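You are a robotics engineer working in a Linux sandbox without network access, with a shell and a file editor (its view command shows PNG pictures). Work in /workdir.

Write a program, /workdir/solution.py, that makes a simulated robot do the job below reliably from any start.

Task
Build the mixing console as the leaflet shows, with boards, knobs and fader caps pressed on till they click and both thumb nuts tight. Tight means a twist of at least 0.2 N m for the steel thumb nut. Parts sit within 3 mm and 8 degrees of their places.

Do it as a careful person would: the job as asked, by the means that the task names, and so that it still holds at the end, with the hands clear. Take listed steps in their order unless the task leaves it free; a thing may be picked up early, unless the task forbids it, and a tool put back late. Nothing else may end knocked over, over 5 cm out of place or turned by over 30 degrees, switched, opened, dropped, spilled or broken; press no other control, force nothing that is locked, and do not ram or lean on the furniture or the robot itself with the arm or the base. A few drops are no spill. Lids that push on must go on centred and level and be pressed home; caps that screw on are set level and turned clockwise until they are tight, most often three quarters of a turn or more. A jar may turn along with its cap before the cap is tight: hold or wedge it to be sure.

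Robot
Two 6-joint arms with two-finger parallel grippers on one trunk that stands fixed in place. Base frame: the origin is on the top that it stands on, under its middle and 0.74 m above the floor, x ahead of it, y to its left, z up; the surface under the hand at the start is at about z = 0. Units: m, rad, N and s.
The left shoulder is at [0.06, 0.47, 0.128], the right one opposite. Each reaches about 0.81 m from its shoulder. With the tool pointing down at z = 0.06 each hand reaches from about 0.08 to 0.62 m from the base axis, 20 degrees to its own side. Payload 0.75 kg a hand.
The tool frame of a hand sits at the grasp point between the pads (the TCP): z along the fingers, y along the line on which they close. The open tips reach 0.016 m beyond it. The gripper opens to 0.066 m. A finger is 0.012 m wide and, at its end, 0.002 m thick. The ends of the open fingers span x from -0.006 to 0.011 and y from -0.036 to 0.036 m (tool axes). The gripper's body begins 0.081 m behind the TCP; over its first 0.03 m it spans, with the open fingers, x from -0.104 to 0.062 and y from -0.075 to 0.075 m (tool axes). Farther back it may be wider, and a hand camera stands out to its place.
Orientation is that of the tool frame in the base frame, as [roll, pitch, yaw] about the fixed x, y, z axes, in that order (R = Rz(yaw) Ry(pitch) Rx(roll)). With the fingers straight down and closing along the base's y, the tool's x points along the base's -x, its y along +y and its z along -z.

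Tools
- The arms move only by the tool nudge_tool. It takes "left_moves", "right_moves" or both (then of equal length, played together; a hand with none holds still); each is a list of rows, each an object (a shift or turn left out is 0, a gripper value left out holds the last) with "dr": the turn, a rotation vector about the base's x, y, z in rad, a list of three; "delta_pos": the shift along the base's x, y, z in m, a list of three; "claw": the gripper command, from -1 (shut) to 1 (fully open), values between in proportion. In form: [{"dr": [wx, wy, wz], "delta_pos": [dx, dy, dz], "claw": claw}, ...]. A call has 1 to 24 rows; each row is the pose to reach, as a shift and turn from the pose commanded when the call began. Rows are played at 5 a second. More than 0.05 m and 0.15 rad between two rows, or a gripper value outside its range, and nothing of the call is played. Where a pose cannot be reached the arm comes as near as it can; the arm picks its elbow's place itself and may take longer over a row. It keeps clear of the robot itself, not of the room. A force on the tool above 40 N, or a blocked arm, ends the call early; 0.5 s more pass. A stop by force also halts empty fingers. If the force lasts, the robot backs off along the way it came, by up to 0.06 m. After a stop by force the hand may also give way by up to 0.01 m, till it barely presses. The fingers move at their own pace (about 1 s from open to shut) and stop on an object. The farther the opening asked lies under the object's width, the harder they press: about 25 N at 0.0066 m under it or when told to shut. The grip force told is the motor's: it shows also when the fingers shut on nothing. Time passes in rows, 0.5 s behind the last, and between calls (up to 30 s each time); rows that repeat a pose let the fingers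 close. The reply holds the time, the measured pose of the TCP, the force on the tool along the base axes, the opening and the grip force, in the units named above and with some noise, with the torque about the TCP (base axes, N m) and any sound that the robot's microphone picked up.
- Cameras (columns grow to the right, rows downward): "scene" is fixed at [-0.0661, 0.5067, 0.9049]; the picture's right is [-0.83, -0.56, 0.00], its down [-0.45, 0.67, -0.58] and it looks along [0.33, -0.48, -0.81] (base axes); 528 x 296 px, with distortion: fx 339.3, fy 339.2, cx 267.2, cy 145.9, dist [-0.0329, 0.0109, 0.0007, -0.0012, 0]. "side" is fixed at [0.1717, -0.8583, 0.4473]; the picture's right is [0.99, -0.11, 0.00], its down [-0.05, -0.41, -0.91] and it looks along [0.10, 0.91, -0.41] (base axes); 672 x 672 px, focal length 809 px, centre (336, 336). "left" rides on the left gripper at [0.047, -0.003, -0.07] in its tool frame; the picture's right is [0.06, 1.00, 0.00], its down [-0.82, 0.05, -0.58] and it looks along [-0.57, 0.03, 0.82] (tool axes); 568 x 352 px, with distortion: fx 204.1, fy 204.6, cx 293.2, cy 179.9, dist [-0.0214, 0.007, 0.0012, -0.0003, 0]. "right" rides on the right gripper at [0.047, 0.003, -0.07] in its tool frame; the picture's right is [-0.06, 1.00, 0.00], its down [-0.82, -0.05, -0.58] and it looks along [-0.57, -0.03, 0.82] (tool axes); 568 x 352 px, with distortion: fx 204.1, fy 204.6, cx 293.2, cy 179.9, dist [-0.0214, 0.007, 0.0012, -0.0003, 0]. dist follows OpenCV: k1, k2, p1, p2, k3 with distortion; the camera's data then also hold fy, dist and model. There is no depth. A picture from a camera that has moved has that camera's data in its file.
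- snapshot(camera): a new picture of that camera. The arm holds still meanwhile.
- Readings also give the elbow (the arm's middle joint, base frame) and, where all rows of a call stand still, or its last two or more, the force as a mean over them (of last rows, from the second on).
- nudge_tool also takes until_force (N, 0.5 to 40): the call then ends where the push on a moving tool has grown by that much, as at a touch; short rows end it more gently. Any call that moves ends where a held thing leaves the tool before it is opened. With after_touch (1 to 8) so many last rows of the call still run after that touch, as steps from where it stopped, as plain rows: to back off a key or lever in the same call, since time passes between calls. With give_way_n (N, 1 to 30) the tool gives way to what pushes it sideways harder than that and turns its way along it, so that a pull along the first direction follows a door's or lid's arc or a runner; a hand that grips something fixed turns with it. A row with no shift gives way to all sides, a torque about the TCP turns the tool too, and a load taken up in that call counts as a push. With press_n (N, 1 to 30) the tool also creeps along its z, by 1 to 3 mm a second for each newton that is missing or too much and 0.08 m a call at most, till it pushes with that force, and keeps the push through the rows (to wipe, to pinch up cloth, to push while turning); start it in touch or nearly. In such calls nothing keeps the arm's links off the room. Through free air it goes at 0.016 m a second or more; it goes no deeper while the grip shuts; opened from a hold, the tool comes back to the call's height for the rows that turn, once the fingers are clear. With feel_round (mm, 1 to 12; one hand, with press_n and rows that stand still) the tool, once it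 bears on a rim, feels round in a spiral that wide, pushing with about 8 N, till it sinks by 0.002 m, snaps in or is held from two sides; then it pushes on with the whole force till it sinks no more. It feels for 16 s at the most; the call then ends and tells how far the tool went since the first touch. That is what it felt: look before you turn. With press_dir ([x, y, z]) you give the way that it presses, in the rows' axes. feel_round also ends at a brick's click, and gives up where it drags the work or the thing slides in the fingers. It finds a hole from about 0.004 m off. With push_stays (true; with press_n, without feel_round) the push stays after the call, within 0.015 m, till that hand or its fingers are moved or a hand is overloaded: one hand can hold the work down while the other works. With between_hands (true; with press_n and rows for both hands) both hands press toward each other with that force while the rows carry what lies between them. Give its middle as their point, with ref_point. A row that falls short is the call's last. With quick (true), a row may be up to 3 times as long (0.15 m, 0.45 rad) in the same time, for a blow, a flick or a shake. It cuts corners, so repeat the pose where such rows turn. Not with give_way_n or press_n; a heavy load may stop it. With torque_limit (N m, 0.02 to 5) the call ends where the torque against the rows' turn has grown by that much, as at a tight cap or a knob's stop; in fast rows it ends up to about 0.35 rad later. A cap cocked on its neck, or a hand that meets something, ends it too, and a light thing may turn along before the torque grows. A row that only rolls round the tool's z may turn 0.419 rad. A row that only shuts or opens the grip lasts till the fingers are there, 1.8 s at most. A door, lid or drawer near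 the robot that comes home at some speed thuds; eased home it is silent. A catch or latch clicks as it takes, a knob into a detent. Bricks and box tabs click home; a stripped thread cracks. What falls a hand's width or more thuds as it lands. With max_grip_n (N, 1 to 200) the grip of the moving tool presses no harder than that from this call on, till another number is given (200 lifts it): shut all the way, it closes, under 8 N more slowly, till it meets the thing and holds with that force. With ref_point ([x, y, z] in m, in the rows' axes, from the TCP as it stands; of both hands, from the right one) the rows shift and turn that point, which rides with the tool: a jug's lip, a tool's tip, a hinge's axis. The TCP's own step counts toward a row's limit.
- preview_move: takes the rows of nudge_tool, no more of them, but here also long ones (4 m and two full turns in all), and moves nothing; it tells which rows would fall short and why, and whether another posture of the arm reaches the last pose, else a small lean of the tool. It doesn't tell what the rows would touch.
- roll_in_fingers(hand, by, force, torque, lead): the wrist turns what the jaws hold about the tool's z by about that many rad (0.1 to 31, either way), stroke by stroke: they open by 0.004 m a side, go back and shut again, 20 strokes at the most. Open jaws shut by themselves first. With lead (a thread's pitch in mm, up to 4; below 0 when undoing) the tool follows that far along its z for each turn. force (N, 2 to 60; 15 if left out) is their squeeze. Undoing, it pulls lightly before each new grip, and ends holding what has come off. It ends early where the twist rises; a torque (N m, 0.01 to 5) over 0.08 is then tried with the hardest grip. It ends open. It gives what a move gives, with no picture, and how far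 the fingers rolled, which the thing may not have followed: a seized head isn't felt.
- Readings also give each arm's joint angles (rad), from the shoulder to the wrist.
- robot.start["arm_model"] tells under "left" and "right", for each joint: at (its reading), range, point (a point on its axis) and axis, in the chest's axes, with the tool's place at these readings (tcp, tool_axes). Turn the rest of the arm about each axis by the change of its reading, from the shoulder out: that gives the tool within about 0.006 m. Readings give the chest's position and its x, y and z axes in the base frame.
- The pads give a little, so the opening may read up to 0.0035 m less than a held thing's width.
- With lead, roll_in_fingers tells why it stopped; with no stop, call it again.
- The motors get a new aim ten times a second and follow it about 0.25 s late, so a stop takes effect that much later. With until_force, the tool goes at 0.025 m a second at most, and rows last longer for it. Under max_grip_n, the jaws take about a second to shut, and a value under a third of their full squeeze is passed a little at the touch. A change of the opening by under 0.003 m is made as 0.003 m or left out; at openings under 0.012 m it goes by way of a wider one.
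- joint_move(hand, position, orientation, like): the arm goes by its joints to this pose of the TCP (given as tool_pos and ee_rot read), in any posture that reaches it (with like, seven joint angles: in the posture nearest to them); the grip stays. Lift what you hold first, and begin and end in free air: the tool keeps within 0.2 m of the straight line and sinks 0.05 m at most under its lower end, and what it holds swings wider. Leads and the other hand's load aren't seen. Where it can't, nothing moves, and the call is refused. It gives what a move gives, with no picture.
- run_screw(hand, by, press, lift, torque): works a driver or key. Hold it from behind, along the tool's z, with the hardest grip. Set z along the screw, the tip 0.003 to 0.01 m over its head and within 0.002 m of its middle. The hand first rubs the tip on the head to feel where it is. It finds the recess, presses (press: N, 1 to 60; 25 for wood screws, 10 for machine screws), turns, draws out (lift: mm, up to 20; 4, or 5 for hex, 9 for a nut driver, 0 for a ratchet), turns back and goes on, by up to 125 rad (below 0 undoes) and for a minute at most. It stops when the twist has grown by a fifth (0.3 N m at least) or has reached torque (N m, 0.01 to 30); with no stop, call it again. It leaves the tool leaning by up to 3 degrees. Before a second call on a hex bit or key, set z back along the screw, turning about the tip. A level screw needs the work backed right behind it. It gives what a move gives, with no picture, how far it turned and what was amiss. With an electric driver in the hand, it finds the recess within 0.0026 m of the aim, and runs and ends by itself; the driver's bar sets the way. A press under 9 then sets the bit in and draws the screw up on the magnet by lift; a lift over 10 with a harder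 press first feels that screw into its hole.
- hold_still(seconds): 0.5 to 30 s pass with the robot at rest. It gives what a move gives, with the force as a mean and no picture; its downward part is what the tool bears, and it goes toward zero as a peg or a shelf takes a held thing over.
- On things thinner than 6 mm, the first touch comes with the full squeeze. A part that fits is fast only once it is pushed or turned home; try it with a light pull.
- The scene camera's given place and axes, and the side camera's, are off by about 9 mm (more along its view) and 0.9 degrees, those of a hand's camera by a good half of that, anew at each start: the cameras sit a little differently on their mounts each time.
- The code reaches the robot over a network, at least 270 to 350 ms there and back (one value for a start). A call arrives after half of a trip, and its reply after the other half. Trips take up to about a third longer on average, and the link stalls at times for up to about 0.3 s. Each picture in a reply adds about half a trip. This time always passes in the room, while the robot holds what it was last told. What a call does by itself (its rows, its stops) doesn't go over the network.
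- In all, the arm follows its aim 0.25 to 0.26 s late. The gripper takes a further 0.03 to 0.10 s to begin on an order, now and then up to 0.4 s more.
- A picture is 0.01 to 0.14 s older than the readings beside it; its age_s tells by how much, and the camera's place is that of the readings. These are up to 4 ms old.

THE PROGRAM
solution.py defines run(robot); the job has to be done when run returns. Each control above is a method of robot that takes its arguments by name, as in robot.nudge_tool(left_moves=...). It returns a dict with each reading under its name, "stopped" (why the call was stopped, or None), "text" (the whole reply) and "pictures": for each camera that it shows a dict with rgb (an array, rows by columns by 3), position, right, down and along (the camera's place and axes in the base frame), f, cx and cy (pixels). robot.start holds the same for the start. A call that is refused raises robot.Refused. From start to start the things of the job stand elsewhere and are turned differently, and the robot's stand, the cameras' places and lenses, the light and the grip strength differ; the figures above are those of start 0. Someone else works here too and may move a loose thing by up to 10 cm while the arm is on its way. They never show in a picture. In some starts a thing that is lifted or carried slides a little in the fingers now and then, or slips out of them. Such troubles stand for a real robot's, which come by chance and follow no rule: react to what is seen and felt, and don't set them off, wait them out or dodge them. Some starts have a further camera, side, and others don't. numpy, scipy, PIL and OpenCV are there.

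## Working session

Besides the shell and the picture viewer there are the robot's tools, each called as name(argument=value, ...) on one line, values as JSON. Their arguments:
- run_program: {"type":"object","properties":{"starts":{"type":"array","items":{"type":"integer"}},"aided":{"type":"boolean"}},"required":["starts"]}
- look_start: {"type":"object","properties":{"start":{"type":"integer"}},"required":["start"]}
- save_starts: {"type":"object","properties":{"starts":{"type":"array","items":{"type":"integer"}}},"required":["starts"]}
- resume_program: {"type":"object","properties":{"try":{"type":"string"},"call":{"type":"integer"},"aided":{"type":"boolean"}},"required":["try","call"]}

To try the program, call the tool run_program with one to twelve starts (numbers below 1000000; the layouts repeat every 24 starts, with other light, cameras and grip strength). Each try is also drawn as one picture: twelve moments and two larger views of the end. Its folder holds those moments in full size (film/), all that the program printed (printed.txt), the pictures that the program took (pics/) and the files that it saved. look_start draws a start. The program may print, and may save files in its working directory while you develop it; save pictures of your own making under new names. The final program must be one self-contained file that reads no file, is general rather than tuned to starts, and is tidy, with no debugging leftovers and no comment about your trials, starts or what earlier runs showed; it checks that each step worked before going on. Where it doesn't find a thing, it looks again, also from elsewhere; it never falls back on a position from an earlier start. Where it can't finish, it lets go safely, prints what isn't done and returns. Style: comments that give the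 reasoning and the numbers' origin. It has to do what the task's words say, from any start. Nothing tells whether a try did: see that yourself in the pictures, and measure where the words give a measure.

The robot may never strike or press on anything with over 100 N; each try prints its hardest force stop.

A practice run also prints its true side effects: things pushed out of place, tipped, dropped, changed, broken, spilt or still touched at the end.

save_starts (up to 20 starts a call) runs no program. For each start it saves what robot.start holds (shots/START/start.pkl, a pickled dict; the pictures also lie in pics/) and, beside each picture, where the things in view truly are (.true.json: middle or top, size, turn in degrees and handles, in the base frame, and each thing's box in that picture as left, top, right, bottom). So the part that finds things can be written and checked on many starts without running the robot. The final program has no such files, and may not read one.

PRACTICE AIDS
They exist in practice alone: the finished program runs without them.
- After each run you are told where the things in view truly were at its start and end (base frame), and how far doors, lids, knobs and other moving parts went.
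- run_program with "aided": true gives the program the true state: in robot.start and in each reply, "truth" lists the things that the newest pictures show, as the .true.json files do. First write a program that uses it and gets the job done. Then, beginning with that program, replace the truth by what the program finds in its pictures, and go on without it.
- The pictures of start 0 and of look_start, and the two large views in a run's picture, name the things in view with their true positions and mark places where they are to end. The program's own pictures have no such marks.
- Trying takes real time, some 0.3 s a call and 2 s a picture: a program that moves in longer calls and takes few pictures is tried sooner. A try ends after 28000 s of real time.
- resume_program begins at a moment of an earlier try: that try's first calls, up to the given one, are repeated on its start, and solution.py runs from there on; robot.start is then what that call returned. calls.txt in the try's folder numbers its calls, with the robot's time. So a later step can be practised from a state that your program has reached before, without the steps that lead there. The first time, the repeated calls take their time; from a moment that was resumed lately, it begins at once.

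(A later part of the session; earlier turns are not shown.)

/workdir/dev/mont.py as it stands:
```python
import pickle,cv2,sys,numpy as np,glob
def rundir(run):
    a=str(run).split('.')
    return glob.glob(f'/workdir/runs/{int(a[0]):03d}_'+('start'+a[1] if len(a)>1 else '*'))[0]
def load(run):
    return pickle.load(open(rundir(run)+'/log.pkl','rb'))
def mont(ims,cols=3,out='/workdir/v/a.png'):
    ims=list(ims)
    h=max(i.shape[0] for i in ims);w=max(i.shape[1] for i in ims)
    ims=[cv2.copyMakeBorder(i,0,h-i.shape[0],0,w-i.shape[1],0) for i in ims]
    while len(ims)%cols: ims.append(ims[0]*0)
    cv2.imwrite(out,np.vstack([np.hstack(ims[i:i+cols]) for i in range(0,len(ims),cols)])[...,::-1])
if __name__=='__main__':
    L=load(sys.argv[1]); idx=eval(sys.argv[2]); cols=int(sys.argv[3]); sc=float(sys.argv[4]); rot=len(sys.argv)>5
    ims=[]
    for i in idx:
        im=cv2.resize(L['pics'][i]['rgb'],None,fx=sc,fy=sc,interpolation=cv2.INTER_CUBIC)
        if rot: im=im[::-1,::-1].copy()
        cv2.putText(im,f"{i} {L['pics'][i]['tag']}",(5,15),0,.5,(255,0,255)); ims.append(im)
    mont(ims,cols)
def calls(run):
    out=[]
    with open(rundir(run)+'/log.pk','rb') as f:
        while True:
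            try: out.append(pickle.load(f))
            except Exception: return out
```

```bash
cd /workdir; cat src/j_sight.py src/k_plan.py
```

```text
# ---------------------------------------------------------------------------
# Finding the things and keeping track of them.
# ---------------------------------------------------------------------------

# A thing looks the same after this turn.
PERIODS = {"cap": np.pi, "knob": DEG, "nut": DEG}
# Turned end for end about this y, a thing looks nearly the same: its fader or its dial stays in place.
FALSE_MIDDLES = {"board": -13 * MM, "meter": 1.5 * MM}


class Part(Node):
    def __init__(self, belief, kind, shape, colour=None):
        super().__init__(belief, np.eye(4), np.zeros((6, 6)))
        self.kind, self.shape, self.colour = kind, shape, colour
        self.name = f"{colour} {kind}" if colour else kind
        self.period = PERIODS.get(kind, 2 * np.pi)
        self.rest = LEAFLET_REST if kind == "leaflet" else np.eye(4)
        self.pattern = leaflet_pattern() if kind == "leaflet" else pattern_of(shape, self.period)
        self.roughness = spread(2, 3) * (kind == "leaflet")  # of the easel's lean and ledge
        self.found = False
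        self.leeway = None  # how it may slide unseen
        self.best_share = 0.0  # of its edges that matched since it was picked up
        self.grip, self.source, self.failures = None, None, collections.Counter()

    @property
    def place(self):
        return self.pose[:3, 3]

    @property
    def loose(self):
        return self.parent is None and self.kind not in ("case", "leaflet")

    def lay_down(self, frame, degrees, millimetres):
        """Takes it to lie on the table, about under a pose."""
        flat = frame @ inverse(self.rest)
        doubt = carried(spread([0.05, 0.05, degrees], [millimetres, millimetres, 0.1]), inverse(self.rest))
        self.reset(pose(flat[:3, 3] * [1, 1, 0], yaw=yaw_of(flat)) @ self.rest, doubt + self.roughness)
        # The leaflet's long edge tells little of where its ends are.
        along = 20 if self.kind == "leaflet" else 4
        self.found, self.leeway = True, spread([0, 0, min(8, 0.25 / self.shape.radius)], [along, 4, 0])


class Sight:
    def __init__(self, link, belief):
        self.link, self.belief = link, belief
        # Large things come first, so that no corner of them is taken for a small one.
        things = [("case", case_shape()), ("leaflet", leaflet_shape()), ("plate", plate_shape())]
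        things += [("board", board_shape(colour), name) for name, colour in COLOURS.items()]
        things += [("meter", meter_shape())] + [("cap", cap_shape(colour), name) for name, colour in COLOURS.items()]
        things += [("nut", nut_shape())] * len(STUDS) + [("knob", knob_shape())] * len(LANES)
        self.parts = [Part(belief, *thing) for thing in things]

    def check_mount(self, arm, view):
        """Finds how the camera sits on the hand from where it sees the fingers."""
        frame, covariance = self.belief.expect(arm.tool, arm.camera)

        def make_trace(tool):
            return finger_trace(view, tool, arm.opening)

        start = search(view, make_trace, frame, covariance)
        fit = fit_edges(view, make_trace, start, frame, covariance + spread(0.1, 0.3), (12, 6, 3))
        note("mount", arm.hand, fit.share, fit.count)  #DEV
        if fit.share > 0.6:
            self.belief.learn(arm.tool, arm.camera, fit)

    def snap(self, arm, calibrate=False):
        view = arm.take_picture(self.link.call("snapshot", camera=arm.hand)["pictures"][arm.hand])
        if calibrate:
            self.check_mount(arm, view)
        hide_fingers(view, inverse(arm.camera.frame), arm.opening)
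        return view

    def join(self, part, whole):
        """From now on a part is seen as a piece of another."""
        whole.shape = whole.shape.joined(part.shape, apply(inverse(whole.pose), part.place))
        whole.pattern = pattern_of(whole.shape)
        self.parts.remove(part)

    def neighbours(self, arm, part, frame):
        """The other parts that may hide a part or lie behind it, with their poses in the camera's frame."""
        camera, middle, result = inverse(arm.camera.pose), apply(frame, part.shape.centre), []
        for other in self.parts:
            if other.found and other is not part:
                seen = camera @ other.pose
                centre = apply(seen, other.shape.centre)
                apart = norm(centre / norm(centre) - middle / norm(middle))
                if apart < 1.2 * (other.shape.radius / norm(centre) + part.shape.radius / norm(middle)):
                    result.append((other, seen))
        return result

    def fit(self, arm, view, part, frame, covariance):
        others = self.neighbours(arm, part, frame)

        def make_trace(guess):
            # Most of an error is the camera's, so all that isn't in the hand shares it.
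            shared = guess @ inverse(frame)
            bodies = [(other.shape, seen if arm.held in (part, other) else shared @ seen) for other, seen in others]
            return trace(view, part.shape, guess, bodies, MAT)

        start = search(view, make_trace, frame, covariance)
        # A wide reach mends a poor start, but may lure a good one to other edges.
        fit = max((fit_edges(view, make_trace, start, frame, 2 * covariance + spread(0.3, 0.5), reaches)
                   for reaches in ((6, 3), (2, 2))), key=lambda fit: fit.share)
        # Blur makes a thing seem up to half a pixel larger or smaller, and so nearer or farther.
        eye = inverse(fit.frame)[:3, 3]
        error = 0.4 * norm(eye) / (view.focal[0] * part.shape.radius)
        fit.inexact = fit.inexact + spread(1.5 * error / DEG, 0) + part.roughness
        # A held part shows the same error in picture after picture, so each counts for less.
        fit.inexact[3:, 3:] += np.outer(eye, eye) * error ** 2 * (6 if part is arm.held else 1)
        fit.moved = twist_of(inverse(frame) @ fit.frame); part.last = arm.camera.frame[:3, :3] @ (fit.frame - frame)[:3, 3] * 1e3  #DEV
        return fit

    def track(self, arm, view, part):
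        """Looks for a part where it is expected or may have slid to; None if the picture can't tell."""
        frame, covariance = self.belief.expect(part, arm.camera)
        fit, leeway, slid = self.fit(arm, view, part, frame, covariance), part.leeway, False
        DBG.fits.append((part, fit))  #DEV
        if fit.count < 10:
            return None
        if leeway is not None and (fit.share < 0.65 or fit.gain(frame, covariance, leeway) > 3):
            wider = self.fit(arm, view, part, frame, covariance + leeway)
            slid = wider.count >= 12 and wider.share > max(0.65, fit.share - 0.02, 0.84 * part.best_share)
            slid = slid and wider.gain(frame, covariance, leeway) > 3
            if slid:
                note("  SLID", part.name, fit.share, wider.share, wider.gain(frame, covariance, leeway), wider.moved * U); DBG.fits[-1] = part, wider  #DEV
                part.loosen(leeway)
                fit = wider
        part.best_share = max(part.best_share, fit.share) if part is arm.held else 0.0
        if fit.share > 0.55:
            self.belief.learn(part, arm.camera, fit)
            return True
        return None if fit.share > 0.4 else False  # blur and the hand's shadow can spoil half of the edges

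    def check_way_round(self, arm, view, part):
        """Tries a part that has a near twin the other way round too, and keeps the better."""
        if part.kind in FALSE_MIDDLES:
            frame = inverse(arm.camera.pose) @ part.pose
            twin = frame @ pose([0, 2 * FALSE_MIDDLES[part.kind], 0], yaw=np.pi)
            same, other = (self.fit(arm, view, part, guess, spread([0.3, 0.3, 1], [1, 4, 0.5])) for guess in (frame, twin))
            note("  way round", part.name, same.share, other.share)  #DEV
            if other.share > same.share + 0.04:
                part.lay_down(arm.camera.pose @ other.frame, 20, 50)
                self.belief.learn(part, arm.camera, other)

    def find(self, arm, view, part):
        """Searches the mat for a part: first by its colours, then by its edges."""
        camera, covariance = self.belief.expect(arm.camera, None)
        room, pattern, tilt = inverse(camera), part.pattern, np.sqrt(np.trace(covariance[:3, :3]) / 3)
        slip = max(0.7 * pattern.step, 0.1 * pattern.radius)
        doubt = carried(spread(np.array([tilt, tilt, 0.7 * pattern.step / pattern.radius]) / DEG,
                               np.array([slip, slip, 0.1 * pattern.step]) / MM), inverse(part.rest))
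        # A cut-off corner of a large thing can look like a small one, so those have to show whole.
        least_shown = np.interp(pattern.radius, (0.04, 0.07, 0.12), (0.93, 0.65, 0.5))
        least_score = np.interp(pattern.radius, (0.02, 0.07), (0.45, 0.25))
        fits = []
        for score, place in pattern.spot(view, room, camera[:3, 3], 1.15 * camera[2, 3], 5):
            frame, points = room @ place @ part.rest, apply(room @ place, pattern.points)
            bodies = [(other.shape, seen) for other, seen in self.neighbours(arm, part, frame)
                      if other.shape.radius >= part.shape.radius]
            taken = cast_all(bodies, points.mean(axis=0, keepdims=True), MAT)[0][0]
            if score > least_score and np.isinf(taken) and view.shows(view.project(points)).mean() > least_shown:
                eye = np.r_[0, 0, 0, inverse(frame)[:3, 3]]
                fit = self.fit(arm, view, part, frame, doubt + np.outer(eye, eye) * (0.01 + tilt) ** 2)
                DBG.cands.append((part.name, score, fit.share, fit.count, place[:2, 3])); DBG.tried.append((part, fit, frame))  #DEV
                if fit.share > 0.7:
                    fits.append((score * fit.share ** 4, fit))
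        if fits:
            fit = max(fits, key=lambda pair: pair[0])[1]
            part.lay_down(camera @ fit.frame, 20, 50)
            self.belief.learn(part, arm.camera, fit)
            DBG.fits.append((part, fit)); check(part, "found")  #DEV

    def look(self, arm, parts):
        """Takes a picture and tracks some parts in it."""
        view = self.snap(arm)
        result = {part: self.track(arm, view, part) for part in parts}; show(view); return result  #DEV
        return {part: self.track(arm, view, part) for part in parts}

    def take_stock(self, arm, view, parts=None):
        """Checks that the things in view are still there, and searches it for the missing ones."""
        view.tints = tint_picture(view)
        lying = [part for part in parts or self.parts if part.parent is None]
        for part in lying:
            offset = part.place - arm.camera.pose[:3, 3]
            if part.found and norm(offset[:2]) < part.shape.radius - offset[2]:
                points = apply(inverse(arm.camera.pose) @ part.pose, part.shape.fixed_edges[0][::5])
                shown = view.shows(view.project(points)).mean()
                # Only a full and steep view can tell that a thing is gone.
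                telling = part.loose and shown > 0.7 and norm(offset[:2]) < -0.6 * offset[2]
                if shown > 0.3 and self.track(arm, view, part) is False and telling:
                    note("  GONE", part.name)  #DEV
                    part.found = False
        for part in lying:
            if not part.found:
                self.find(arm, view, part)
        show(view)  #DEV


# ---------------------------------------------------------------------------
# Choosing arm, grip and way, by reach and by room for the hand.
# ---------------------------------------------------------------------------

# The hand behind its fingers (mm, tool axes; middles and half sizes): the
# fingers' rails, the block opposite the camera, the camera, the wrist.
HAND_BOXES = np.array([[[0, 0, -115], [38, 75, 34]], [[-60, 0, -118], [58, 27, 34]],
                       [[48, 0, -92], [22, 25, 32]], [[0, 0, -180], [40, 40, 50]]]) * MM
# The robot's own post with its pole, and the feet of the arms.
STAND = Shape([cylinder(0, 0, 98, 0, 70, BLACK)] + [cylinder(60, y, 215, 0, 25, BLACK) for y in (470, -470)]
              + [cylinder(-0.1 * z, 0, 44, z, z + 15, BLACK) for z in range(70, 400, 30)]
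              + [cylinder(60, y, 130, z, z + 20, BLACK) for y in (470, -470) for z in range(25, 160, 40)])
HAND_CORNERS = np.array([middle + half * signs for middle, half in HAND_BOXES
                         for signs in itertools.product((1, -1), repeat=3)])
SIDE_LIMIT = 0.59  # beyond the feet there may be a wall, or other people's things
FOOT_CLEARANCE = 0.125  # of a rising part, from an arm's axis
TRAVEL_HEIGHT = 0.068  # under a carried part: the console is 55 mm high at its handles
OVERVIEW_HEIGHT = 0.12  # of an empty hand's TCP: a whole board shows from there
APPROACH = 0.03  # the last of the way to a grip or a seat is straight down
# The frame is the tool's pose in the part's. A makeshift only serves to lay the part somewhere handier.
Grip = collections.namedtuple("Grip", "name frame width cost makeshift")
Plan = collections.namedtuple("Plan", "cost arm grip opening end")


def tool_at(tip, yaw=0.0, lean=0.0):
    """The tool's pose from where its fingertips are. A lean leaves the pads upright."""
    return pose(tip, turn(UP * yaw) @ DOWN @ turn([0, lean, 0])) @ pose(-UP * TIP)


def grips_of(part):
    """The pads touch near their tips, so those reach far down: a part then pivots least."""
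    round_about = range(0, 360, 30)
    # For each way to grip: the tips' place (mm), the width there (mm), the yaws, a cost.
    ways = {"meter": [((0, 0, 8), 48, (90, 270), 0), ((0, 0, 8), 29.8, (0, 180), 0.4)],
            # By the fader's body, near the middle; or else by the potentiometer.
            "board": [((0, 6, 4.5), 12, (90, 270), 0), ((0, SHAFT_Y - 1, 4.5), 13.7, (90, 270), 0.4)],
            # At a handle's inner post the plate's weight has no lever to pivot it between the pads.
            "plate": [((x, 0, 9), 10.5, (90, 270), 0) for x, _ in HANDLES],
            "cap": [((0, 0, 4), 13.8, (90, 270), 0), ((0, 0, 4), 21.9, (0, 180), 0.15)],
            "knob": [((0, 0, 5), 18, round_about, 0)],
            "nut": [((0, 0, 5), 24.2, round_about, 0)]}[part.kind]
    # A leaning tip's lower corner dips, so it is set a little higher.
    return [Grip((tip, yaw, lean), tool_at((tip + UP * abs(lean) / 25) * MM, yaw * DEG, lean * DEG), width * MM,
                 cost + (lean / 30) ** 2, cost > 0.3 or abs(lean) > 25)
            for tip, width, yaws, cost in ways for yaw in yaws for lean in (0, -12, 12, -22, 22, -32, 32)]


def box_distance(points, middle, half):
    beyond = np.abs(points - middle) - half
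    return (norm(np.maximum(beyond, 0)) + np.minimum(beyond.max(axis=-1), 0)).min(initial=1.0)


def overhead(arm, tool):
    """The pose above a tool pose at which the hand, or the part in it, passes over everything."""
    lack = OVERVIEW_HEIGHT - tool[2, 3]
    if arm.held:
        shape = arm.held.shape  # a long part dips if it pivots
        lack = TRAVEL_HEIGHT + 0.13 * shape.radius - apply(tool @ arm.held.frame, shape.corners)[:, 2].min()
    return arm.within_reach(raised(tool, max(0, lack)), 0.08)


def turns_of(frame, period):
    """The poses in which a thing of some period looks as it does in frame."""
    return [frame @ pose(yaw=yaw) for yaw in np.arange(0, 2 * np.pi - DEG, max(period, 30 * DEG))]


class Planner:
    """Plans among the things as they lie now; part is the one that is to be moved."""

    def __init__(self, arms, parts, part=None):
        self.arms, self.part, self.efforts = arms, part, {}
        self.points = np.vstack([STAND.skin] + [apply(other.pose, other.shape.skin)
                                                for other in parts if other.found and other is not part])
        self.tall = self.points[self.points[:, 2] > 0.045]
        # Where the leaflet stands at the far side of the table, a wall may be right behind it.
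        far = self.tall[:, 0].max() - 0.02
        self.limits = np.array([max(far, 0.62) if far > 0.45 else np.inf, SIDE_LIMIT])

    def wall_room(self, points):
        return (self.limits - np.abs(points[:, :2])).min()

    def foot_room(self, frame):
        """How far the part, at some pose, is from the arms' feet."""
        skin = apply(frame, self.part.shape.skin)
        return min(norm((skin - arm.shoulder)[:, :2]).min() for arm in self.arms) - FOOT_CLEARANCE

    def finger_room(self, tool, opening):
        """Distance to the nearest thing. Each finger widens from its tip as FINGER_EDGES tell."""
        x, y, z = apply(inverse(tool), self.points[norm(self.points - tool[:3, 3]) < 0.1]).T
        back, out = np.minimum(TIP - z, 0.08), np.abs(y) - opening / 2
        return np.max([-back, x - 9 * MM - 0.2 * back, -x - 5 * MM - 0.365 * back,
                       out - 2 * MM - 0.44 * back, 0.1 * back - out], axis=0).min(initial=1.0)

    def hand_room(self, arm, tool):
        points = apply(inverse(tool), self.tall)
        # The forearm runs from the wrist towards the shoulder, about level.
        wrist = apply(tool, -UP * WRIST_TO_TOOL)
        towards = arm.shoulder - wrist
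        forearm = apply(inverse(pose(wrist, yaw=np.arctan2(towards[1], towards[0]))), self.tall)
        return min(box_distance(points[:, None], *HAND_BOXES.transpose(1, 0, 2)),
                   box_distance(forearm[self.tall[:, 2] > 0.17], [0.1, 0, 0], [0.1, 0.025, 0.025]),
                   self.wall_room(apply(tool, HAND_CORNERS)))

    def effort(self, arm, tool, opening):
        """What speaks against working at a pose: 0 if nothing, 1 if it is tight, inf if it can't be."""
        key = arm.hand, round(opening, 4), (tool.round(4) + 0.0).tobytes()
        if key not in self.efforts:
            self.efforts[key] = np.inf
            margin = min(arm.margin(tool), arm.margin(raised(tool, APPROACH)))
            if margin > 0.02:
                # The robot keeps the middles of its fingers 0.14 m from the middle of its foot.
                middles = apply(tool, [[0, side * (opening / 2 + 9 * MM), -0.04] for side in (1, -1)])
                body = norm(middles - arm.shoulder * [1, 1, 0] - [0.01, 0, 0.03]).min() - 0.14
                fingers, hand = self.finger_room(tool, opening), self.hand_room(arm, tool)
                if fingers > -2 * MM and hand > -5 * MM and body > 0:
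                    bend = arm.angles_for(tool)[2] - LEAST_BEND  # a nearly straight elbow moves in jumps
                    rooms = np.array([margin / 0.3, bend / 0.6, fingers / (4 * MM), hand / 0.025, body / 0.02])
                    self.efforts[key] = np.maximum(1 - rooms, 0) ** 2 @ [1, 4, 1.5, 2, 2]
        return self.efforts[key]

    def carry(self, start, ends, makeshift=False):
        """The best way for one arm to take the part from a pose to one of some others."""
        best = Plan(np.inf, None, None, None, None)
        grips = [grip for grip in grips_of(self.part) if makeshift or not grip.makeshift]
        for arm, grip in itertools.product(self.arms, grips):
            tool = start @ grip.frame
            # Between close neighbours the fingers open less wide.
            cost, opening = min((self.effort(arm, tool, grip.width + spare) + extra, grip.width + spare)
                                for spare, extra in ((14 * MM, 0), (8 * MM, 0.2)))
            cost += grip.cost + 0.3 * self.part.failures[arm.hand, grip.name]
            if cost < best.cost:
                roll = arm.angles_for(tool)[5]
                for index, end in enumerate(ends):
                    total = cost + self.effort(arm, end @ grip.frame, grip.width + 8 * MM)
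                    if total < best.cost:
                        total += 0.02 * abs(roll) + 0.05 * abs(arm.angles_for(end @ grip.frame)[5] - roll)
                        best = min(best, Plan(total, arm, grip, opening, index), key=lambda plan: plan.cost)
        return best

    def table_room(self, frame, points):
        """How far the part, lying at some pose, is from what stands on the table under some points."""
        shape = self.part.shape
        return box_distance(apply(inverse(frame), points * [1, 1, 0]), shape.centre, shape.high - shape.centre)

    def way_out(self):
        """The shift along the table that takes the part clear of an arm's foot; mostly none."""
        def cost(shift):
            frame = pose(shift) @ self.part.pose
            room = self.table_room(frame, self.points[len(STAND.skin):])
            return max(0, -self.foot_room(frame)) + 2 * max(0, 3 * MM - room) + 0.1 * norm(shift)

        lengths = np.arange(0, 0.05, 0.01) if self.foot_room(self.part.pose) < -3 * MM else [0]
        return min((turn(UP * angle * DEG) @ [length, 0, 0] for length in lengths for angle in range(0, 360, 30)), key=cost)

    def free_places(self, yaw):
        """A dozen poses on the table where the part has room, roomy ones between the arms first."""
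        options, result = [], []
        for place in grid([0.07, -0.3], [0.35, 0.3], 0.02).reshape(-1, 3):
            near = self.points[norm(self.points[:, :2] - place[:2]) < self.part.shape.radius + 0.04]
            for turned in np.arange(0, min(self.part.period, np.pi), np.pi / 4):
                frame = pose(place, yaw=yaw + turned)
                room = self.table_room(frame, near)
                if room > 0.01:
                    options.append((min(room, 0.035) - 0.1 * norm(place - [0.21, 0, 0]) - MM * turned, frame))
        for _, frame in sorted(options, key=lambda option: -option[0]):
            if len(result) < 12 and all(norm((frame - other)[:3, 3]) > 0.05 for other in result):
                result.append(frame)
        return result

    def relay(self, start, ends):
        """The best way to lay the part down between the arms, for a second grip: a plan and that pose."""
        best, place = Plan(np.inf, None, None, None, None), None
        for free in self.free_places(yaw_of(ends[0])):
            for stop in turns_of(free, np.pi)[:1 + (self.part.period > np.pi)]:
                stops = turns_of(stop, self.part.period)
                first = self.carry(start, stops, makeshift=True)
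                if first.cost < best.cost:
                    cost = first.cost + self.carry(stop, ends).cost
                    if cost < best.cost:
                        best, place = first._replace(cost=cost), stops[first.end]
        return best, place

    def viewpoint(self, arm, spot, height):
        """A tool pose that has a spot on the table in the part of the picture above the fingers."""
        options = []
        for lean, aside in itertools.product((5, -12, 25), (0, -0.25, 0.25, -0.5, 0.5)):
            # That part's middle is 11 degrees off the tool's axis.
            eye = spot + height * np.array([np.tan((lean - 11) * DEG), aside * np.sign(arm.shoulder[1] - spot[1]), 1])
            tool = pose(eye, DOWN @ turn([0, lean * DEG, 0])) @ pose(-arm.camera.frame[:3, 3])
            if norm((tool[:3, 3] - arm.shoulder)[:2]) > 0.18:  # nearer to its shoulder the arm swings wildly
                options.append((self.effort(arm, tool, FULL_OPENING) + abs(lean - 5) / 100 + abs(aside) / 2, tool))
        cost, tool = min(options, key=lambda option: option[0], default=(np.inf, None))
        return tool if cost < np.inf else None

    def way_room(self, arm, stops):
        room = 1.0
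        for start, end in zip(stops, stops[1:]):
            start, end = arm.angles_for(start), arm.angles_for(end)
            way = None if start is None or end is None else way_between(start, end, 12)
            if way is None:
                return -1.0
            for angles in way:
                tool = arm.base.frame @ forward(angles + arm.joints.errors)[0]
                room = min(room, self.hand_room(arm, tool), self.finger_room(tool, arm.opening),
                           0.008 + 0.1 * arm.margin(tool))
                if arm.held:
                    shape, frame = arm.held.shape, tool @ arm.held.frame
                    room = min(room, box_distance(apply(inverse(frame), self.tall), shape.centre, shape.high - shape.centre),
                               self.wall_room(apply(frame, shape.corners)), self.foot_room(frame) + 0.02)
        return room

    def route(self, arm, start, goal):
        """Stops from one high pose to another: straight, or by a roomier spot where the hand turns."""
        enough = min(0.018, self.way_room(arm, [start, start]), self.way_room(arm, [goal, goal])) - 0.004
        best, middle = (self.way_room(arm, [start, goal]), [goal]), (start[:3, 3] + goal[:3, 3]) / 2
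        offsets = sorted(itertools.product((0, -0.07, 0.07, -0.14, 0.14), (0, -0.08, 0.08), (0, 0.08)), key=norm)
        for offset in offsets:
            stops = [pose(middle + offset, start[:3, :3]), pose(middle + offset, goal[:3, :3]), goal]
            if best[0] < enough and min(map(arm.margin, stops[:2])) > 0:
                best = max(best, (self.way_room(arm, [start] + stops), stops), key=lambda pair: pair[0])
        note("  route", best[0] * 1e3, enough * 1e3, len(best[1])) if len(best[1]) > 1 or best[0] < 0.01 else None  #DEV
        return best[1]
```

```bash
cd /workdir; cat src/l_work.py src/m_job.py
```

```text
# ---------------------------------------------------------------------------
# Looking round, picking up and putting down. One arm works at a time.
# ---------------------------------------------------------------------------

# Spots that cover the table within the arms' reach: a picture from 0.27 m
# shows a strip 0.17 m deep and 0.6 m wide.
SPOTS = np.array([[x, y, 0] for y in (-0.25, 0.25) for x in np.linspace(0.49, -0.05, 7)])
HIGH_VIEW = 0.37  # from there the whole case shows, and the fingers clear the leaflet


class Worker:
    def __init__(self, robot):
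        self.link, belief = Link(robot), Belief()
        self.arms = [Arm(self.link, belief, hand) for hand in HANDS]
        self.sight = Sight(self.link, belief)
        self.parts, self.parked = self.sight.parts, set()
        self.case, self.leaflet, self.plate = self.parts[:3]

    def planner(self, part=None):
        return Planner(self.arms, self.parts, part)

    # Getting about

    def fly(self, arm, goal, opening):
        start = overhead(arm, arm.tool.pose)
        if start[2, 3] > arm.tool.pose[2, 3] + 8 * MM:
            arm.move(start, 0.02)
        for stop in self.planner(arm.held).route(arm, start, overhead(arm, goal)):
            arm.move(stop, opening=None if arm.held else opening)

    def park(self, arm):
        if arm not in self.parked:
            self.fly(arm, tool_at(arm.shoulder * [1, 0.87, 0] + [0.23, 0, 0.23]), FULL_OPENING)
            self.parked.add(arm)

    def travel(self, arm, goal, opening=FULL_OPENING):
        """Takes the other arm out of the way, and this one to above a pose."""
        for other in self.arms:
            if other is not arm:
                self.park(other)
        self.parked.discard(arm)
        self.fly(arm, goal, opening)

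    # Looking round

    def search(self, wanted, near=None, height=0.27, only=None, rounds=3):
        """Looks from spot after spot, each round from other places, till the wanted things are found."""
        for wider, farther, higher in ((1, 0, 0), (1.4, 0.045, 0.02), (0.4, 0.02, 0.05))[:rounds]:
            spots = SPOTS * [1, wider, 1] + [farther, 0, 0]
            if near is not None:
                close = near * [1, 1, 0] + np.outer(np.add((0, 0.09, -0.09), farther), [1, 0, 0])
                spots = np.vstack([close, spots[np.argsort(norm(spots - near))]])
            for spot in spots:
                if all(part.found for part in wanted):
                    return True
                arm = min(self.arms, key=lambda arm: norm(arm.shoulder - spot))
                tool = self.planner().viewpoint(arm, spot, height + higher)
                note("SEARCH", spot * 100, height, tool is not None, [p.name for p in wanted if not p.found][:6])  #DEV
                if tool is not None:
                    self.travel(arm, tool)
                    self.sight.take_stock(arm, self.sight.snap(arm), only)
        return all(part.found for part in wanted)

    def find_case(self):
        for arm in self.arms:
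            self.sight.take_stock(arm, self.sight.snap(arm, calibrate=True), [self.case])
        # Till the leaflet is found the hands stay higher than it is, or over the case.
        if not self.search([self.case], np.array([0.3, 0, 0]), HIGH_VIEW, [self.case]):
            raise Setback("the case wasn't found")
        # Seen with the hand turned two ways, the case tells each arm's errors.
        for arm in sorted(self.arms, key=lambda arm: norm(arm.tool.pose[:3, 3] - self.case.place)):
            side = np.sign(arm.shoulder[1])
            for yaw, opening in ((0, 0.04), (-1.2 * side, FULL_OPENING)):
                self.travel(arm, tool_at(self.case.place + [0.02, 0.07 * side, 0.14], yaw), opening)
                self.sight.take_stock(arm, self.sight.snap(arm, calibrate=True), [self.case])

    def survey(self):
        """One look round. What it misses is searched for when it is needed."""
        self.search([self.leaflet], apply(self.case.pose, [0.01, 0.2, 0]), HIGH_VIEW, [self.case, self.leaflet])
        self.search(self.parts[2:], rounds=1)

    def inspect(self, arm, part):
        """Checks from above that a loose part is still there, and how it and its neighbours lie."""
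        view = self.sight.snap(arm)
        self.sight.take_stock(arm, view)
        if not part.found:
            raise Setback(f"the {part.name} is no longer there")
        self.sight.check_way_round(arm, view, part)

    # Handling

    def plan_for(self, part, ends):
        """A plan to take a part to one of the ends, or else to a stop on the table: then that too."""
        planner = self.planner(part)
        plan, stop = planner.carry(part.pose, ends), None
        if plan.cost > 1.5:
            first, place = planner.relay(part.pose, ends)
            if first.cost + 1 < plan.cost:
                plan, stop = first, place
        if plan.arm is None:
            raise Setback(f"no arm can take the {part.name} to its place")
        note("PLAN", part.name, plan.cost, plan.arm.hand, "open", plan.opening * 1e3, "grip", plan.grip.cost, "margin", plan.arm.margin(part.pose @ plan.grip.frame), plan.arm.margin((ends[plan.end] if stop is None else stop) @ plan.grip.frame), None if stop is None else stop[:2, 3] * 1e3)  #DEV
        return plan, stop

    def go_over(self, part, ends):
        """Brings a hand over a part, planning anew as long as the part isn't as it was thought to lie."""
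        for _ in range(4):
            plan, stop = self.plan_for(part, ends)
            before = part.pose
            self.travel(plan.arm, before @ plan.grip.frame)
            self.inspect(plan.arm, part)
            moved = step_between(before, part.pose)
            if norm(moved[3:]) < 0.012 and norm(moved[:3]) < 20 * DEG:
                return plan, stop
        raise Setback(f"the {part.name} doesn't stay in one place")

    def pick(self, part, plan):
        arm, grip = plan.arm, plan.grip
        part.failures[arm.hand, grip.name] += 1  # if this is needed again, another grip is preferred
        arm.set_opening(plan.opening)
        arm.move(raised(part.pose @ grip.frame, APPROACH), 0.02)
        if not self.sight.look(arm, [part])[part]:
            part.found = False
            raise Setback(f"the {part.name} isn't under the hand")
        arm.move(raised(part.pose @ grip.frame, 5 * MM), 0.006)
        arm.settle(part.pose @ grip.frame, UP * TIP, MM)
        arm.set_opening(0)
        note("  shut", arm.opening * 1e3); check(part, "shut")  #DEV
        if not -4 * MM < arm.opening - grip.width < 2 * MM:  # the pads give a little
            arm.set_opening(plan.opening)
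            raise Setback(f"the fingers didn't get the {part.name}")
        part.hang_on(arm.tool)
        arm.held, part.grip, part.source = part, grip, part.pose
        # The pads centre it as they shut. Later it can only slide and pivot between them.
        pads = inverse(part.frame) @ pose(UP * TIP)
        part.loosen(carried(spread([6, 4, 2] if part is self.plate else [1, 1.5, 2], [0.5, 1, 0.4]), pads))
        part.leeway = carried(spread([3 if part is self.plate else 0.7, 5, 0.7], [1, 0.2, 3]), pads)
        shift = self.planner(part).way_out()
        if shift.any():
            note("  way out", shift * 1e3)  #DEV
            arm.move(pose(shift + UP * 4 * MM) @ arm.tool.pose, 0.005, free=False)
            part.source = pose(shift) @ part.source
        arm.move(arm.within_reach(raised(arm.tool.pose, APPROACH)), 0.008)
        seen = self.sight.look(arm, [part])[part]
        self.check_hold(arm)
        if seen is False:
            raise Setback(f"the {part.name} isn't in the fingers as it should be")

    def check_hold(self, arm):
        part = arm.held
        note("  inhand", part.kind, twist_of(part.frame @ part.grip.frame) * U, part.last, arm.opening * 1e3); check(part, "held")  #DEV
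        if arm.opening < 0.5 * part.grip.width:
            raise Setback(f"the {part.name} has left the fingers")

    def release(self, arm):
        """Lets go without any push left, and rises straight up."""
        arm.bear(0, UP * TIP)
        arm.held = None
        arm.set_opening(arm.opening + 9 * MM)
        arm.move(arm.within_reach(raised(arm.tool.pose, APPROACH)), 0.008)

    def put_down(self, arm, place):
        part = arm.held
        note("PUT DOWN", part.name, place[:2, 3] * 1e3)  #DEV
        self.travel(arm, place @ inverse(part.frame))
        self.sight.look(arm, [self.case, part])
        goal = place @ inverse(part.frame)
        arm.move(raised(goal, 0.012), 0.015)
        arm.move(raised(goal, -2.5 * MM), 0.004, free=False)  # a little beyond, to be sure of touch
        part.lay_down(part.pose, 3, 2)
        self.release(arm)

    def recover(self):
        """Gets both hands empty after a setback."""
        for arm in self.arms:
            part = arm.held
            if part:
                arm.set_opening(0)
            if part and arm.opening > 0.5 * part.grip.width:
                self.put_down(arm, part.source)
            elif part:
                part.lay_down(part.pose, 3, 2)
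                arm.held, part.found = None, False


# ---------------------------------------------------------------------------
# Building the console.
# ---------------------------------------------------------------------------

# How far above its seat a part meets the frame, pins, stud, shaft or lever that guide it.
ENTRIES = {"meter": 5.7 * MM, "board": 9 * MM, "plate": 20 * MM, "nut": 12 * MM, "knob": 12 * MM, "cap": 10 * MM}
# Pushes (N) that are tried in turn till a part clicks.
PUSHES = {"board": (14, 20, 26), "knob": (16, 20, 25), "cap": (10, 15, 22)}
NUT_LEVEL = 36  # a nut drops this far down its stud before the thread takes it
PITCH = 1 * MM  # of the M6 studs
STROKE = 5.0  # rad: the last joint has 6.1
NUT_CLEAR, NUT_LIGHT = 0.036, 0.0215  # openings round the 24 mm nut: free of it, and pressing with 10 N
TIGHT = 0.2  # N m, as asked
ROLL_FRICTION = 0.045  # N m: the most that the last joint reads when it turns freely
# Where else (mm) a part is offered when it lands on top of its guide.
PECKS = 0.8 * np.array([(0, 0), (1, 0), (-1, 0), (0, 1), (0, -1), (1, 1), (-1, -1), (1, -1), (-1, 1),
                        (2, 0), (-2, 0), (0, 2), (0, -2)])


class Seat:
    """Where a part belongs: a place (mm) in the frame of the case or of a board."""

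    def __init__(self, name, kind, base, place, colour=None):
        self.name, self.kind, self.colour, self.base = name, kind, colour, base
        self.frame, self.entry = pose(np.array(place) * MM), ENTRIES[kind]
        self.part, self.fast, self.done = None, False, False
        self.proofs = 0  # readings in which its nut has stood the twist

    @property
    def pose(self):
        return self.base.pose @ self.frame

    def offset(self, part):
        return twist_of(inverse(self.pose) @ part.pose)


class Builder(Worker):
    def __init__(self, robot):
        super().__init__(robot)
        case, boards = self.case, [part for part in self.parts if part.kind == "board"]
        # In the leaflet's order.
        self.seats = [Seat("meter", "meter", case, (0, METER_Y, FLOOR))]
        self.seats += [Seat(f"{colour} board", "board", case, (x, BOARD_Y, BOARD_LEVEL), colour)
                       for colour, x in LANES.items()]
        self.seats.append(Seat("faceplate", "plate", case, (0, 0, PLATE_LEVEL)))
        self.seats += [Seat(f"{where} thumb nut", "nut", case, (*stud, NUT_LEVEL))
                       for where, stud in zip(("front", "rear"), STUDS)]
        self.seats += [Seat(f"{board.colour} board's knob", "knob", board, (0, SHAFT_Y, 20)) for board in boards]
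        self.seats += [Seat(f"{board.colour} fader cap", "cap", board, (0, LEVER_Y, 20), board.colour) for board in boards]

    def fetch(self, seat):
        """Gets a part for a seat into a hand that can put it there, and returns that arm."""
        parts = [part for part in self.parts if part.loose and (part.kind, part.colour) == (seat.kind, seat.colour)]
        part = min(parts, key=lambda part: (not part.found, norm(part.place - seat.pose[:3, 3])))
        if not self.search([part], part.place if part.place.any() else None):
            raise Setback(f"the {part.name} wasn't found")
        for _ in range(3):
            frames = turns_of(seat.frame, part.period)
            plan, stop = self.go_over(part, [seat.base.pose @ frame for frame in frames])
            self.pick(part, plan)
            if stop is None:
                seat.frame = frames[plan.end]
                return plan.arm
            self.put_down(plan.arm, stop)
        raise Setback(f"the {part.name} can't be brought within reach of its place")

    def look_at_console(self, arm, part):
        seen = self.sight.look(arm, [self.case, part])
        if arm.held:
            self.check_hold(arm)
        if seen[self.case] is False:
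            self.case.found = False
            raise Setback("the console isn't where it was")
        return seen[part]

    def insert(self, arm, seat):
        """Offers the held part to its guide with a light touch, at places a little apart, till it sinks."""
        part = arm.held

        def goal(height, shift=(0, 0)):
            tool = raised(seat.pose, height) @ inverse(part.frame)
            return stepped(tool, np.r_[0, 0, 0, tool[:2, :2] @ shift * MM, 0])

        if part is self.plate:
            # It hides the case, so first it is held too far across: then the case's end shows.
            across = 0.5 * (seat.pose - goal(0))[:3, 3] * [1, 1, 0]
            self.travel(arm, pose(across) @ goal(0))
            self.look_at_console(arm, part)
        self.travel(arm, goal(0))
        self.look_at_console(arm, part)
        arm.move(goal(seat.entry + 0.012), 0.01)
        self.look_at_console(arm, part)
        for shift in PECKS:
            point = part.frame[:3, 3]
            arm.settle(goal(seat.entry + 4 * MM, shift), point, 0.35 * MM, part.shape.radius * (part.period > DEG))
            before = arm.tool.pose[:3, :2].T @ ((part.place - seat.pose[:3, 3]) * [1e3, 1e3, 0])  #DEV
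            arm.creep(arm.miss(goal(seat.entry - 7 * MM, shift), point), point, free=False)
            note("  PECK", part.kind, shift, before, seat.offset(part) * U, arm.tool.pose[:3, :2].T @ ((part.place - seat.pose[:3, 3]) * [1e3, 1e3, 0]))  #DEV
            sunk = max(seat.entry - 4 * MM, seat.entry / 2)
            if seat.offset(part)[5] < sunk:
                self.look_at_console(arm, part)
                note("  sunk?", seat.offset(part) * U)  #DEV
                if seat.offset(part)[5] < sunk and tilt_of(part.pose) < 6 * DEG:
                    return
            arm.creep(np.r_[0, 0, 0, 0, 0, seat.entry + 4 * MM - seat.offset(part)[5]], point, free=False)
            self.look_at_console(arm, part)
            if tilt_of(part.pose) > 2 * DEG:
                arm.move(goal(seat.entry + 0.01), 0.005)
        raise Setback(f"the {part.name} doesn't go in")

    def lower(self, arm, seat):
        """Slides the held part down its guide as far as it goes freely."""
        part = arm.held
        for _ in range(4):
            height = seat.offset(part)[5]
            if height < 2 * MM:
                return
            arm.move(raised(arm.tool.pose, -min(height + MM, 7 * MM)), 0.0025, free=False)
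            note("  lower", seat.offset(part) * U, arm.force)  #DEV
            if seat.offset(part)[5] > height - MM:
                return

    def rub_in(self, arm, seat):
        """The faceplate has 1 mm of play between the cheeks. Rubbed to and fro, an end that lies on one slips in."""
        part = arm.held
        away = -np.sign(part.grip.frame[0, 3])
        for width in (2, 3, 4):
            for shift in (width, -width, 0):
                miss = apply(seat.pose, np.array([away * shift, 0, -2]) * MM) - part.place
                arm.move(pose(miss) @ arm.tool.pose, 0.0025, free=False)
                note("  rub", shift, seat.offset(part) * U, arm.force)  #DEV
            if seat.offset(part)[5] < 0.5 * MM:
                return

    def press(self, arm, point, forces):
        """Presses harder and harder till a click is heard."""
        for force in forces:
            if not self.link.clicks:
                arm.bear(force, point)
                note("  press", force, arm.force, arm.tool.pose[:3, 3] * 1e3, self.link.clicks)  #DEV
        return self.link.clicks > 0

    def put_in(self, seat):
        arm = self.fetch(seat)
        part, self.link.clicks = arm.held, 0
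        self.insert(arm, seat)
        self.lower(arm, seat)
        if part is self.plate:
            self.rub_in(arm, seat)
        # From here on the part stays in the console, whatever happens to the grip.
        seat.part, point, part.leeway, arm.held = part, part.frame[:3, 3], None, None
        part.reset(seat.frame, spread(0.3, 0.3), seat.base)
        try:
            self.press(arm, point, PUSHES.get(part.kind, ()))
        finally:
            self.release(arm)
        seat.fast = self.link.clicks > 0 and part.kind in PUSHES
        self.check_seat(arm, seat)

    def check_seat(self, arm, seat):
        part = seat.part
        self.travel(arm, arm.tool.pose)
        part.leeway = spread([3, 3, 1], [1.5, 1.5, 4])
        seen = self.look_at_console(arm, part)
        note("SEATED", seat.name, seen, seat.fast, seat.offset(part) * U); check(part, "seated")  #DEV
        part.leeway = None
        if not seen and not seat.fast:
            part.lay_down(part.pose, 3, 2)
            seat.part, part.found = None, False
            raise Setback(f"the {part.name} isn't in its place")

    def hand_over(self, seat, tip, opening):
        """Brings the handier arm upright over a point (mm) of a seat. Returns it, and the tool's pose there."""
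        planner, frames = self.planner(seat.part), [tool_at(np.array(tip) * MM, yaw * DEG) for yaw in range(0, 360, 30)]

        def cost(option):
            arm, tool = option[0], seat.pose @ option[1]
            effort = planner.effort(arm, tool, opening)
            return effort if effort == np.inf else effort + 0.05 * abs(arm.angles_for(tool)[5]) + 0.1 * (arm in self.parked)

        arm, frame = min(itertools.product(self.arms, frames), key=cost)
        self.travel(arm, seat.pose @ frame)
        self.look_at_console(arm, seat.part)
        arm.move(raised(seat.pose @ frame, APPROACH), 0.015, opening)
        self.look_at_console(arm, seat.part)
        return arm, frame

    def press_on_top(self, seat):
        """Presses with the shut fingertips, which can't slide as a grip can."""
        tip = {"board": (0, 6, 12.6), "knob": (0, 0, 17), "cap": (0, 0, 12.5)}[seat.kind]
        arm, frame = self.hand_over(seat, tip, 0)
        self.link.clicks = 0
        arm.move(raised(seat.pose @ frame, 0.014), 0.005)
        arm.settle(raised(seat.pose @ frame, 0.008), UP * TIP, 0.7 * MM)
        arm.creep(arm.miss(seat.pose @ frame, UP * TIP), UP * TIP, free=False)
        seat.fast = self.press(arm, UP * TIP, (15, 22, 28, 33))
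        arm.bear(0, UP * TIP)
        self.check_seat(arm, seat)

    def hard_stroke(self, arm):
        """Turns a nut on with the hardest grip, in small steps. Returns the twist that it stood after each.

        Where the pads slip over the knurls, the twist swells and fades every 30 degrees.
        """
        arm.set_opening(0)
        twists, width = [], arm.opening
        # A shrinking opening means that the nut is rolling off the pads' edge.
        while len(twists) < 11 and max(twists, default=0) < 2 * TIGHT and arm.opening > width - 1.3 * MM:
            arm.roll(3 * DEG, 0.1, None)
            twists.append(arm.twist)
        note("  HARD", np.array(twists) * 100)  #DEV
        return twists

    def tighten(self, seat):
        """Spins a nut down with a light grip, which slips before the case can turn along; then twists it tight."""
        nut, snug = seat.part, False
        arm, frame = self.hand_over(seat, (0, 0, 5), NUT_CLEAR)
        save_state(self, "tighten")  #DEV
        arm.move(raised(seat.pose @ frame, 5 * MM), 0.006)
        for _ in range(13):
            arm.roll(-STROKE / 2 - arm.joints.readings[5], 0.4, NUT_CLEAR)
            self.look_at_console(arm, nut)
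            note("  nut", seat.offset(nut) * U); check(nut); check(self.case)  #DEV
            tip = apply(seat.pose, UP * (seat.offset(nut)[5] + (2.5 if snug else 4.5) * MM))
            arm.settle(tool_at(tip, yaw_of(arm.tool.pose[:3, :3] @ DOWN)), UP * TIP, 0.4 * MM)
            if snug:
                twists = self.hard_stroke(arm)
                # Single readings scatter by 0.02 N m, so the twist has to show in two strokes.
                seat.proofs += min(2, np.greater(twists, TIGHT + ROLL_FRICTION).sum())
                snug, seat.fast = max(twists) > 0.6 * TIGHT, seat.proofs >= 4
                if seat.fast:
                    break
            else:
                before = arm.joints.readings[5]
                snug = arm.roll(STROKE, 0.4, NUT_LIGHT, torque_limit=TIGHT / 2) or arm.twist > 0.6 * TIGHT
                nut.frame = raised(nut.frame, (before - arm.joints.readings[5]) / (2 * np.pi) * PITCH)
                nut.loosen(spread(0, [0, 0, 0.3]))
        self.release(arm)
        self.check_seat(arm, seat)

    def fill(self, seat):
        if not self.search([self.case], self.case.place, HIGH_VIEW):
            raise Setback("the console wasn't found")
        if seat.part is None:
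            self.put_in(seat)
        if not seat.fast and seat.kind in PUSHES:
            self.press_on_top(seat)
        if not seat.fast and seat.kind == "nut":
            save_state(self, "nut on")  #DEV
            self.tighten(seat)
        if not seat.fast and seat.kind not in ("meter", "plate"):
            raise Setback(f"the {seat.name} isn't fast")
        self.sight.join(seat.part, self.case)
        seat.done = True

    def persist(self, step, *arguments):
        """Tries a step again after each setback, some times at most."""
        for _ in range(6):
            try:
                self.recover()
                step(*arguments)
                return True
            except Setback as setback:
                note("SETBACK", setback); save_state(self, "setback")  #DEV
                print(f"Setback: {setback}.")
        return False

    def build(self):
        if self.case.found or self.persist(self.find_case) and self.persist(self.survey):  #DEV
#REL        if self.persist(self.find_case) and self.persist(self.survey):
            for seat in self.seats:
                if not seat.done: note("SEAT", seat.name); save_state(self, seat.name)  #DEV
                # The parts under the faceplate have to be in before it goes on, and it before the rest.
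                if not seat.done and not self.persist(self.fill, seat) and seat.kind in ("meter", "board", "plate"):
                    break
        for arm in self.arms:
            self.persist(self.park, arm)
        missing = [seat.name for seat in self.seats if not seat.done]
        print(f"Not done: {', '.join(missing)}." if missing else "The console is built.")


def run(robot):
    Builder(robot).build()
```

```bash
cd /workdir; cat dev/dbg.py; cat dev/lib.py; cat nt; cat runs/030_start78/states.txt
```

```text
# ---- development helpers ----
import os, pickle, time, traceback, io, sys, json, types
np.set_printoptions(precision=1, suppress=True, linewidth=220)
cv2.setNumThreads(1)
U = np.r_[[1 / DEG] * 3, [1e3] * 3]
class DBG: tried = collections.deque(maxlen=200); n = 0; truth = None; t = 0; fits = []; cands = []; moves = []; stop_at = None; setbacks = 0; limit = 3
def note(*a):
    print(f"[{DBG.n} {DBG.t:.0f}s]", *[round(float(x), 2) if isinstance(x, (float, np.floating)) else x for x in a], file=open("notes.txt", "a"))
def show(view, sc=2):
    im = cv2.resize(view.rgb, None, fx=sc, fy=sc, interpolation=cv2.INTER_CUBIC)
    for p, f in DBG.fits:
        if not hasattr(f, 'dev'): continue
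        px, ac = f.dev['edges'].locate(view, f.frame)
        for p, m in zip(px, f.dev['matched']): cv2.circle(im, tuple(int(v) for v in np.rint(((p + .5) * sc - .5) * 8)), 7, (0, 255, 255) if m else (255, 0, 255), -1, cv2.LINE_AA, 3)
    os.makedirs('ov', exist_ok=True); cv2.imwrite(f'ov/{DBG.n}.jpg', im[..., ::-1])
    note('  look', *[f"{p.name} {f.share:.2f}/{f.count} {norm(f.moved[3:]) * 1e3:.1f};" for p, f in DBG.fits if f.count])
    if DBG.cands: note('  cands', *[f"{n} {s:.2f}/{sh:.2f}/{c} {at * 100};" for n, s, sh, c, at in DBG.cands])
    DBG.fits, DBG.cands = [], []
class Spy:
    def __init__(s, robot): s.r = robot; s.start = robot.start; s.Refused = robot.Refused; DBG.truth = robot.start.get('truth')
    def __getattr__(s, name):
        def f(**k):
            r = getattr(s.r, name)(**k); DBG.n += 1; DBG.t = r.get('time_s', DBG.t)
            if r.get('truth'): DBG.truth = r['truth']
            with open('log.pk', 'ab') as o: pickle.dump((DBG.n, name, k, r), o)
            return r
        return f
def kind_of(n):
    for k, v in (('case', 'case'), ('face', 'plate'), ('board', 'board'), ('meter', 'meter'), ('cap', 'cap'), ('knob', 'knob'), ('nut', 'nut')):
        if k in n: return v, (n.split()[0] if v in ('board', 'cap') else None)
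def true_pose(t):
    T = pose([t['centre'][0], t['centre'][1], t['foot_top_z'][0]], yaw=t['yaw'] * DEG)
    return T @ pose([0, -.0015, 0]) if 'case' in t['name'] else T
def check(part, tag=''):
    if not DBG.truth: return
    c = apply(part.pose, part.shape.centre + ([0, .0015, 0] if part.kind == 'case' else 0))
    T = [t for t in DBG.truth if kind_of(t['name']) == (part.kind, part.colour)]
    if not T: return
    t = min(T, key=lambda t: norm(t['centre'] - c))
    note('  CHECK', tag, part.name, 'est', c * 1e3, 'true-est', (t['centre'] - c) * 1e3, 'yaw', yaw_of(part.pose) / DEG, t['yaw'], 'tilt', tilt_of(part.pose) / DEG, t['tilt'])
def said(r):
    keys = ('time_s', 'left_', 'right_', 'chest', 'left joints', 'right joints')
    note('  SAID', r['stopped'], '|', ' / '.join(l for l in r['text'].split('\n') if l and not l.startswith(keys))[:600], {k: v for k, v in r.items() if not k.startswith(keys) and k not in ('text', 'pictures', 'truth', 'stopped')})
def trail(a, r):
    if r['stopped'] or r.get('heard') or 'short' in r['text']: said(r)
class Pk(pickle.Pickler):
    def persistent_id(s, o):
        if type(o) is Spy: return 'robot'
        if isinstance(o, type) and globals().get(o.__name__) is o and o is not Rotation: return o.__name__
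class Stop(BaseException): pass
def save_state(job, tag):
    os.makedirs('st', exist_ok=True)
    with open(f'st/{DBG.n}.pk', 'wb') as f: Pk(f).dump(job)
    open('/workdir/states.txt', 'a').write(json.dumps([DBG.t, DBG.last, os.getcwd(), DBG.n, tag]) + '\n')
    pickle.dump(DBG.moves, open('moves.pk', 'wb'))
    DBG.setbacks += tag == 'setback'
    if tag == DBG.stop_at or DBG.setbacks > DBG.limit: raise Stop()
def load_state(path, robot):
    class Un(pickle.Unpickler):
        def persistent_load(s, i): return robot if i == 'robot' else globals()[i]
    return Un(open(path, 'rb')).load()
def run(robot):
    robot = Spy(robot); DBG.last = None; cfg = json.load(open('/workdir/cfg.json')); DBG.stop_at = cfg.get('stop_at'); DBG.limit = cfg.get('limit', 3)
    pickle.dump(robot.start, open('start.pk', 'wb'))
    try:
        if robot.start.get('time_s', 1) > 0.5:
            job = load_state(cfg['state'], robot); DBG.n = int(os.path.basename(cfg['state'])[:-3]); exec(cfg.get('fix', ''), dict(globals(), job=job))
        else: job = Builder(robot)
        if hasattr(type(robot.r), 'mock'): robot.r.mock(job, globals())
        job.build()
    except Stop: pass
    except Exception: note('CRASH', traceback.format_exc()); print('CRASH', traceback.format_exc()[-300:])
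    note('END cpu', time.process_time()); pickle.dump(DBG.moves, open('moves.pk', 'wb'))
Part.last = None
import os
os.environ["OMP_NUM_THREADS"]=os.environ["OPENBLAS_NUM_THREADS"]="1"
import sys,glob,os,pickle
sys.path.insert(0,'/workdir/dev')
from mont import *
for f in sorted(glob.glob('/workdir/src/[a-y]_*.py')): exec(compile(open(f).read(),f,'exec'))
exec(compile(open('/workdir/dev/dbg.py').read(),'/workdir/dev/dbg.py','exec'))
np.set_printoptions(precision=3,suppress=True,linewidth=200)
from scipy.optimize import least_squares
def campose(p):
    R=np.array([p['right'],p['down'],p['along']]).T; u,_,v=np.linalg.svd(R); return pose(p['position'],u@v)
def toolpose(r,h): return pose(r[h+'_tool_pos'],Rotation.from_euler('xyz',r[h+'_ee_rot']).as_matrix())
SH={'left':np.array([.06,.47,.128]),'right':np.array([.06,-.47,.128])}
U=np.r_[[1/DEG]*3,[1e3]*3]
#!/bin/bash
# nt run.start from to [grep pattern] : notes between two call numbers
d=$(ls -d /workdir/runs/$(printf %03d ${1%%.*})_start${1##*.}); awk -v a=$2 -v b=$3 '/^\[/{n=substr($1,2)+0} n>=a&&n<=b' $d/notes.txt | grep -E "${4:-.}" | sed -E 's/^\[([0-9]+) [0-9]+s\] +/\1 /; s/ +/ /g; s/\[ /[/g; s/ \]/]/g' | cut -c1-${W:-200}cat: runs/030_start78/states.txt: No such file or directory
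```

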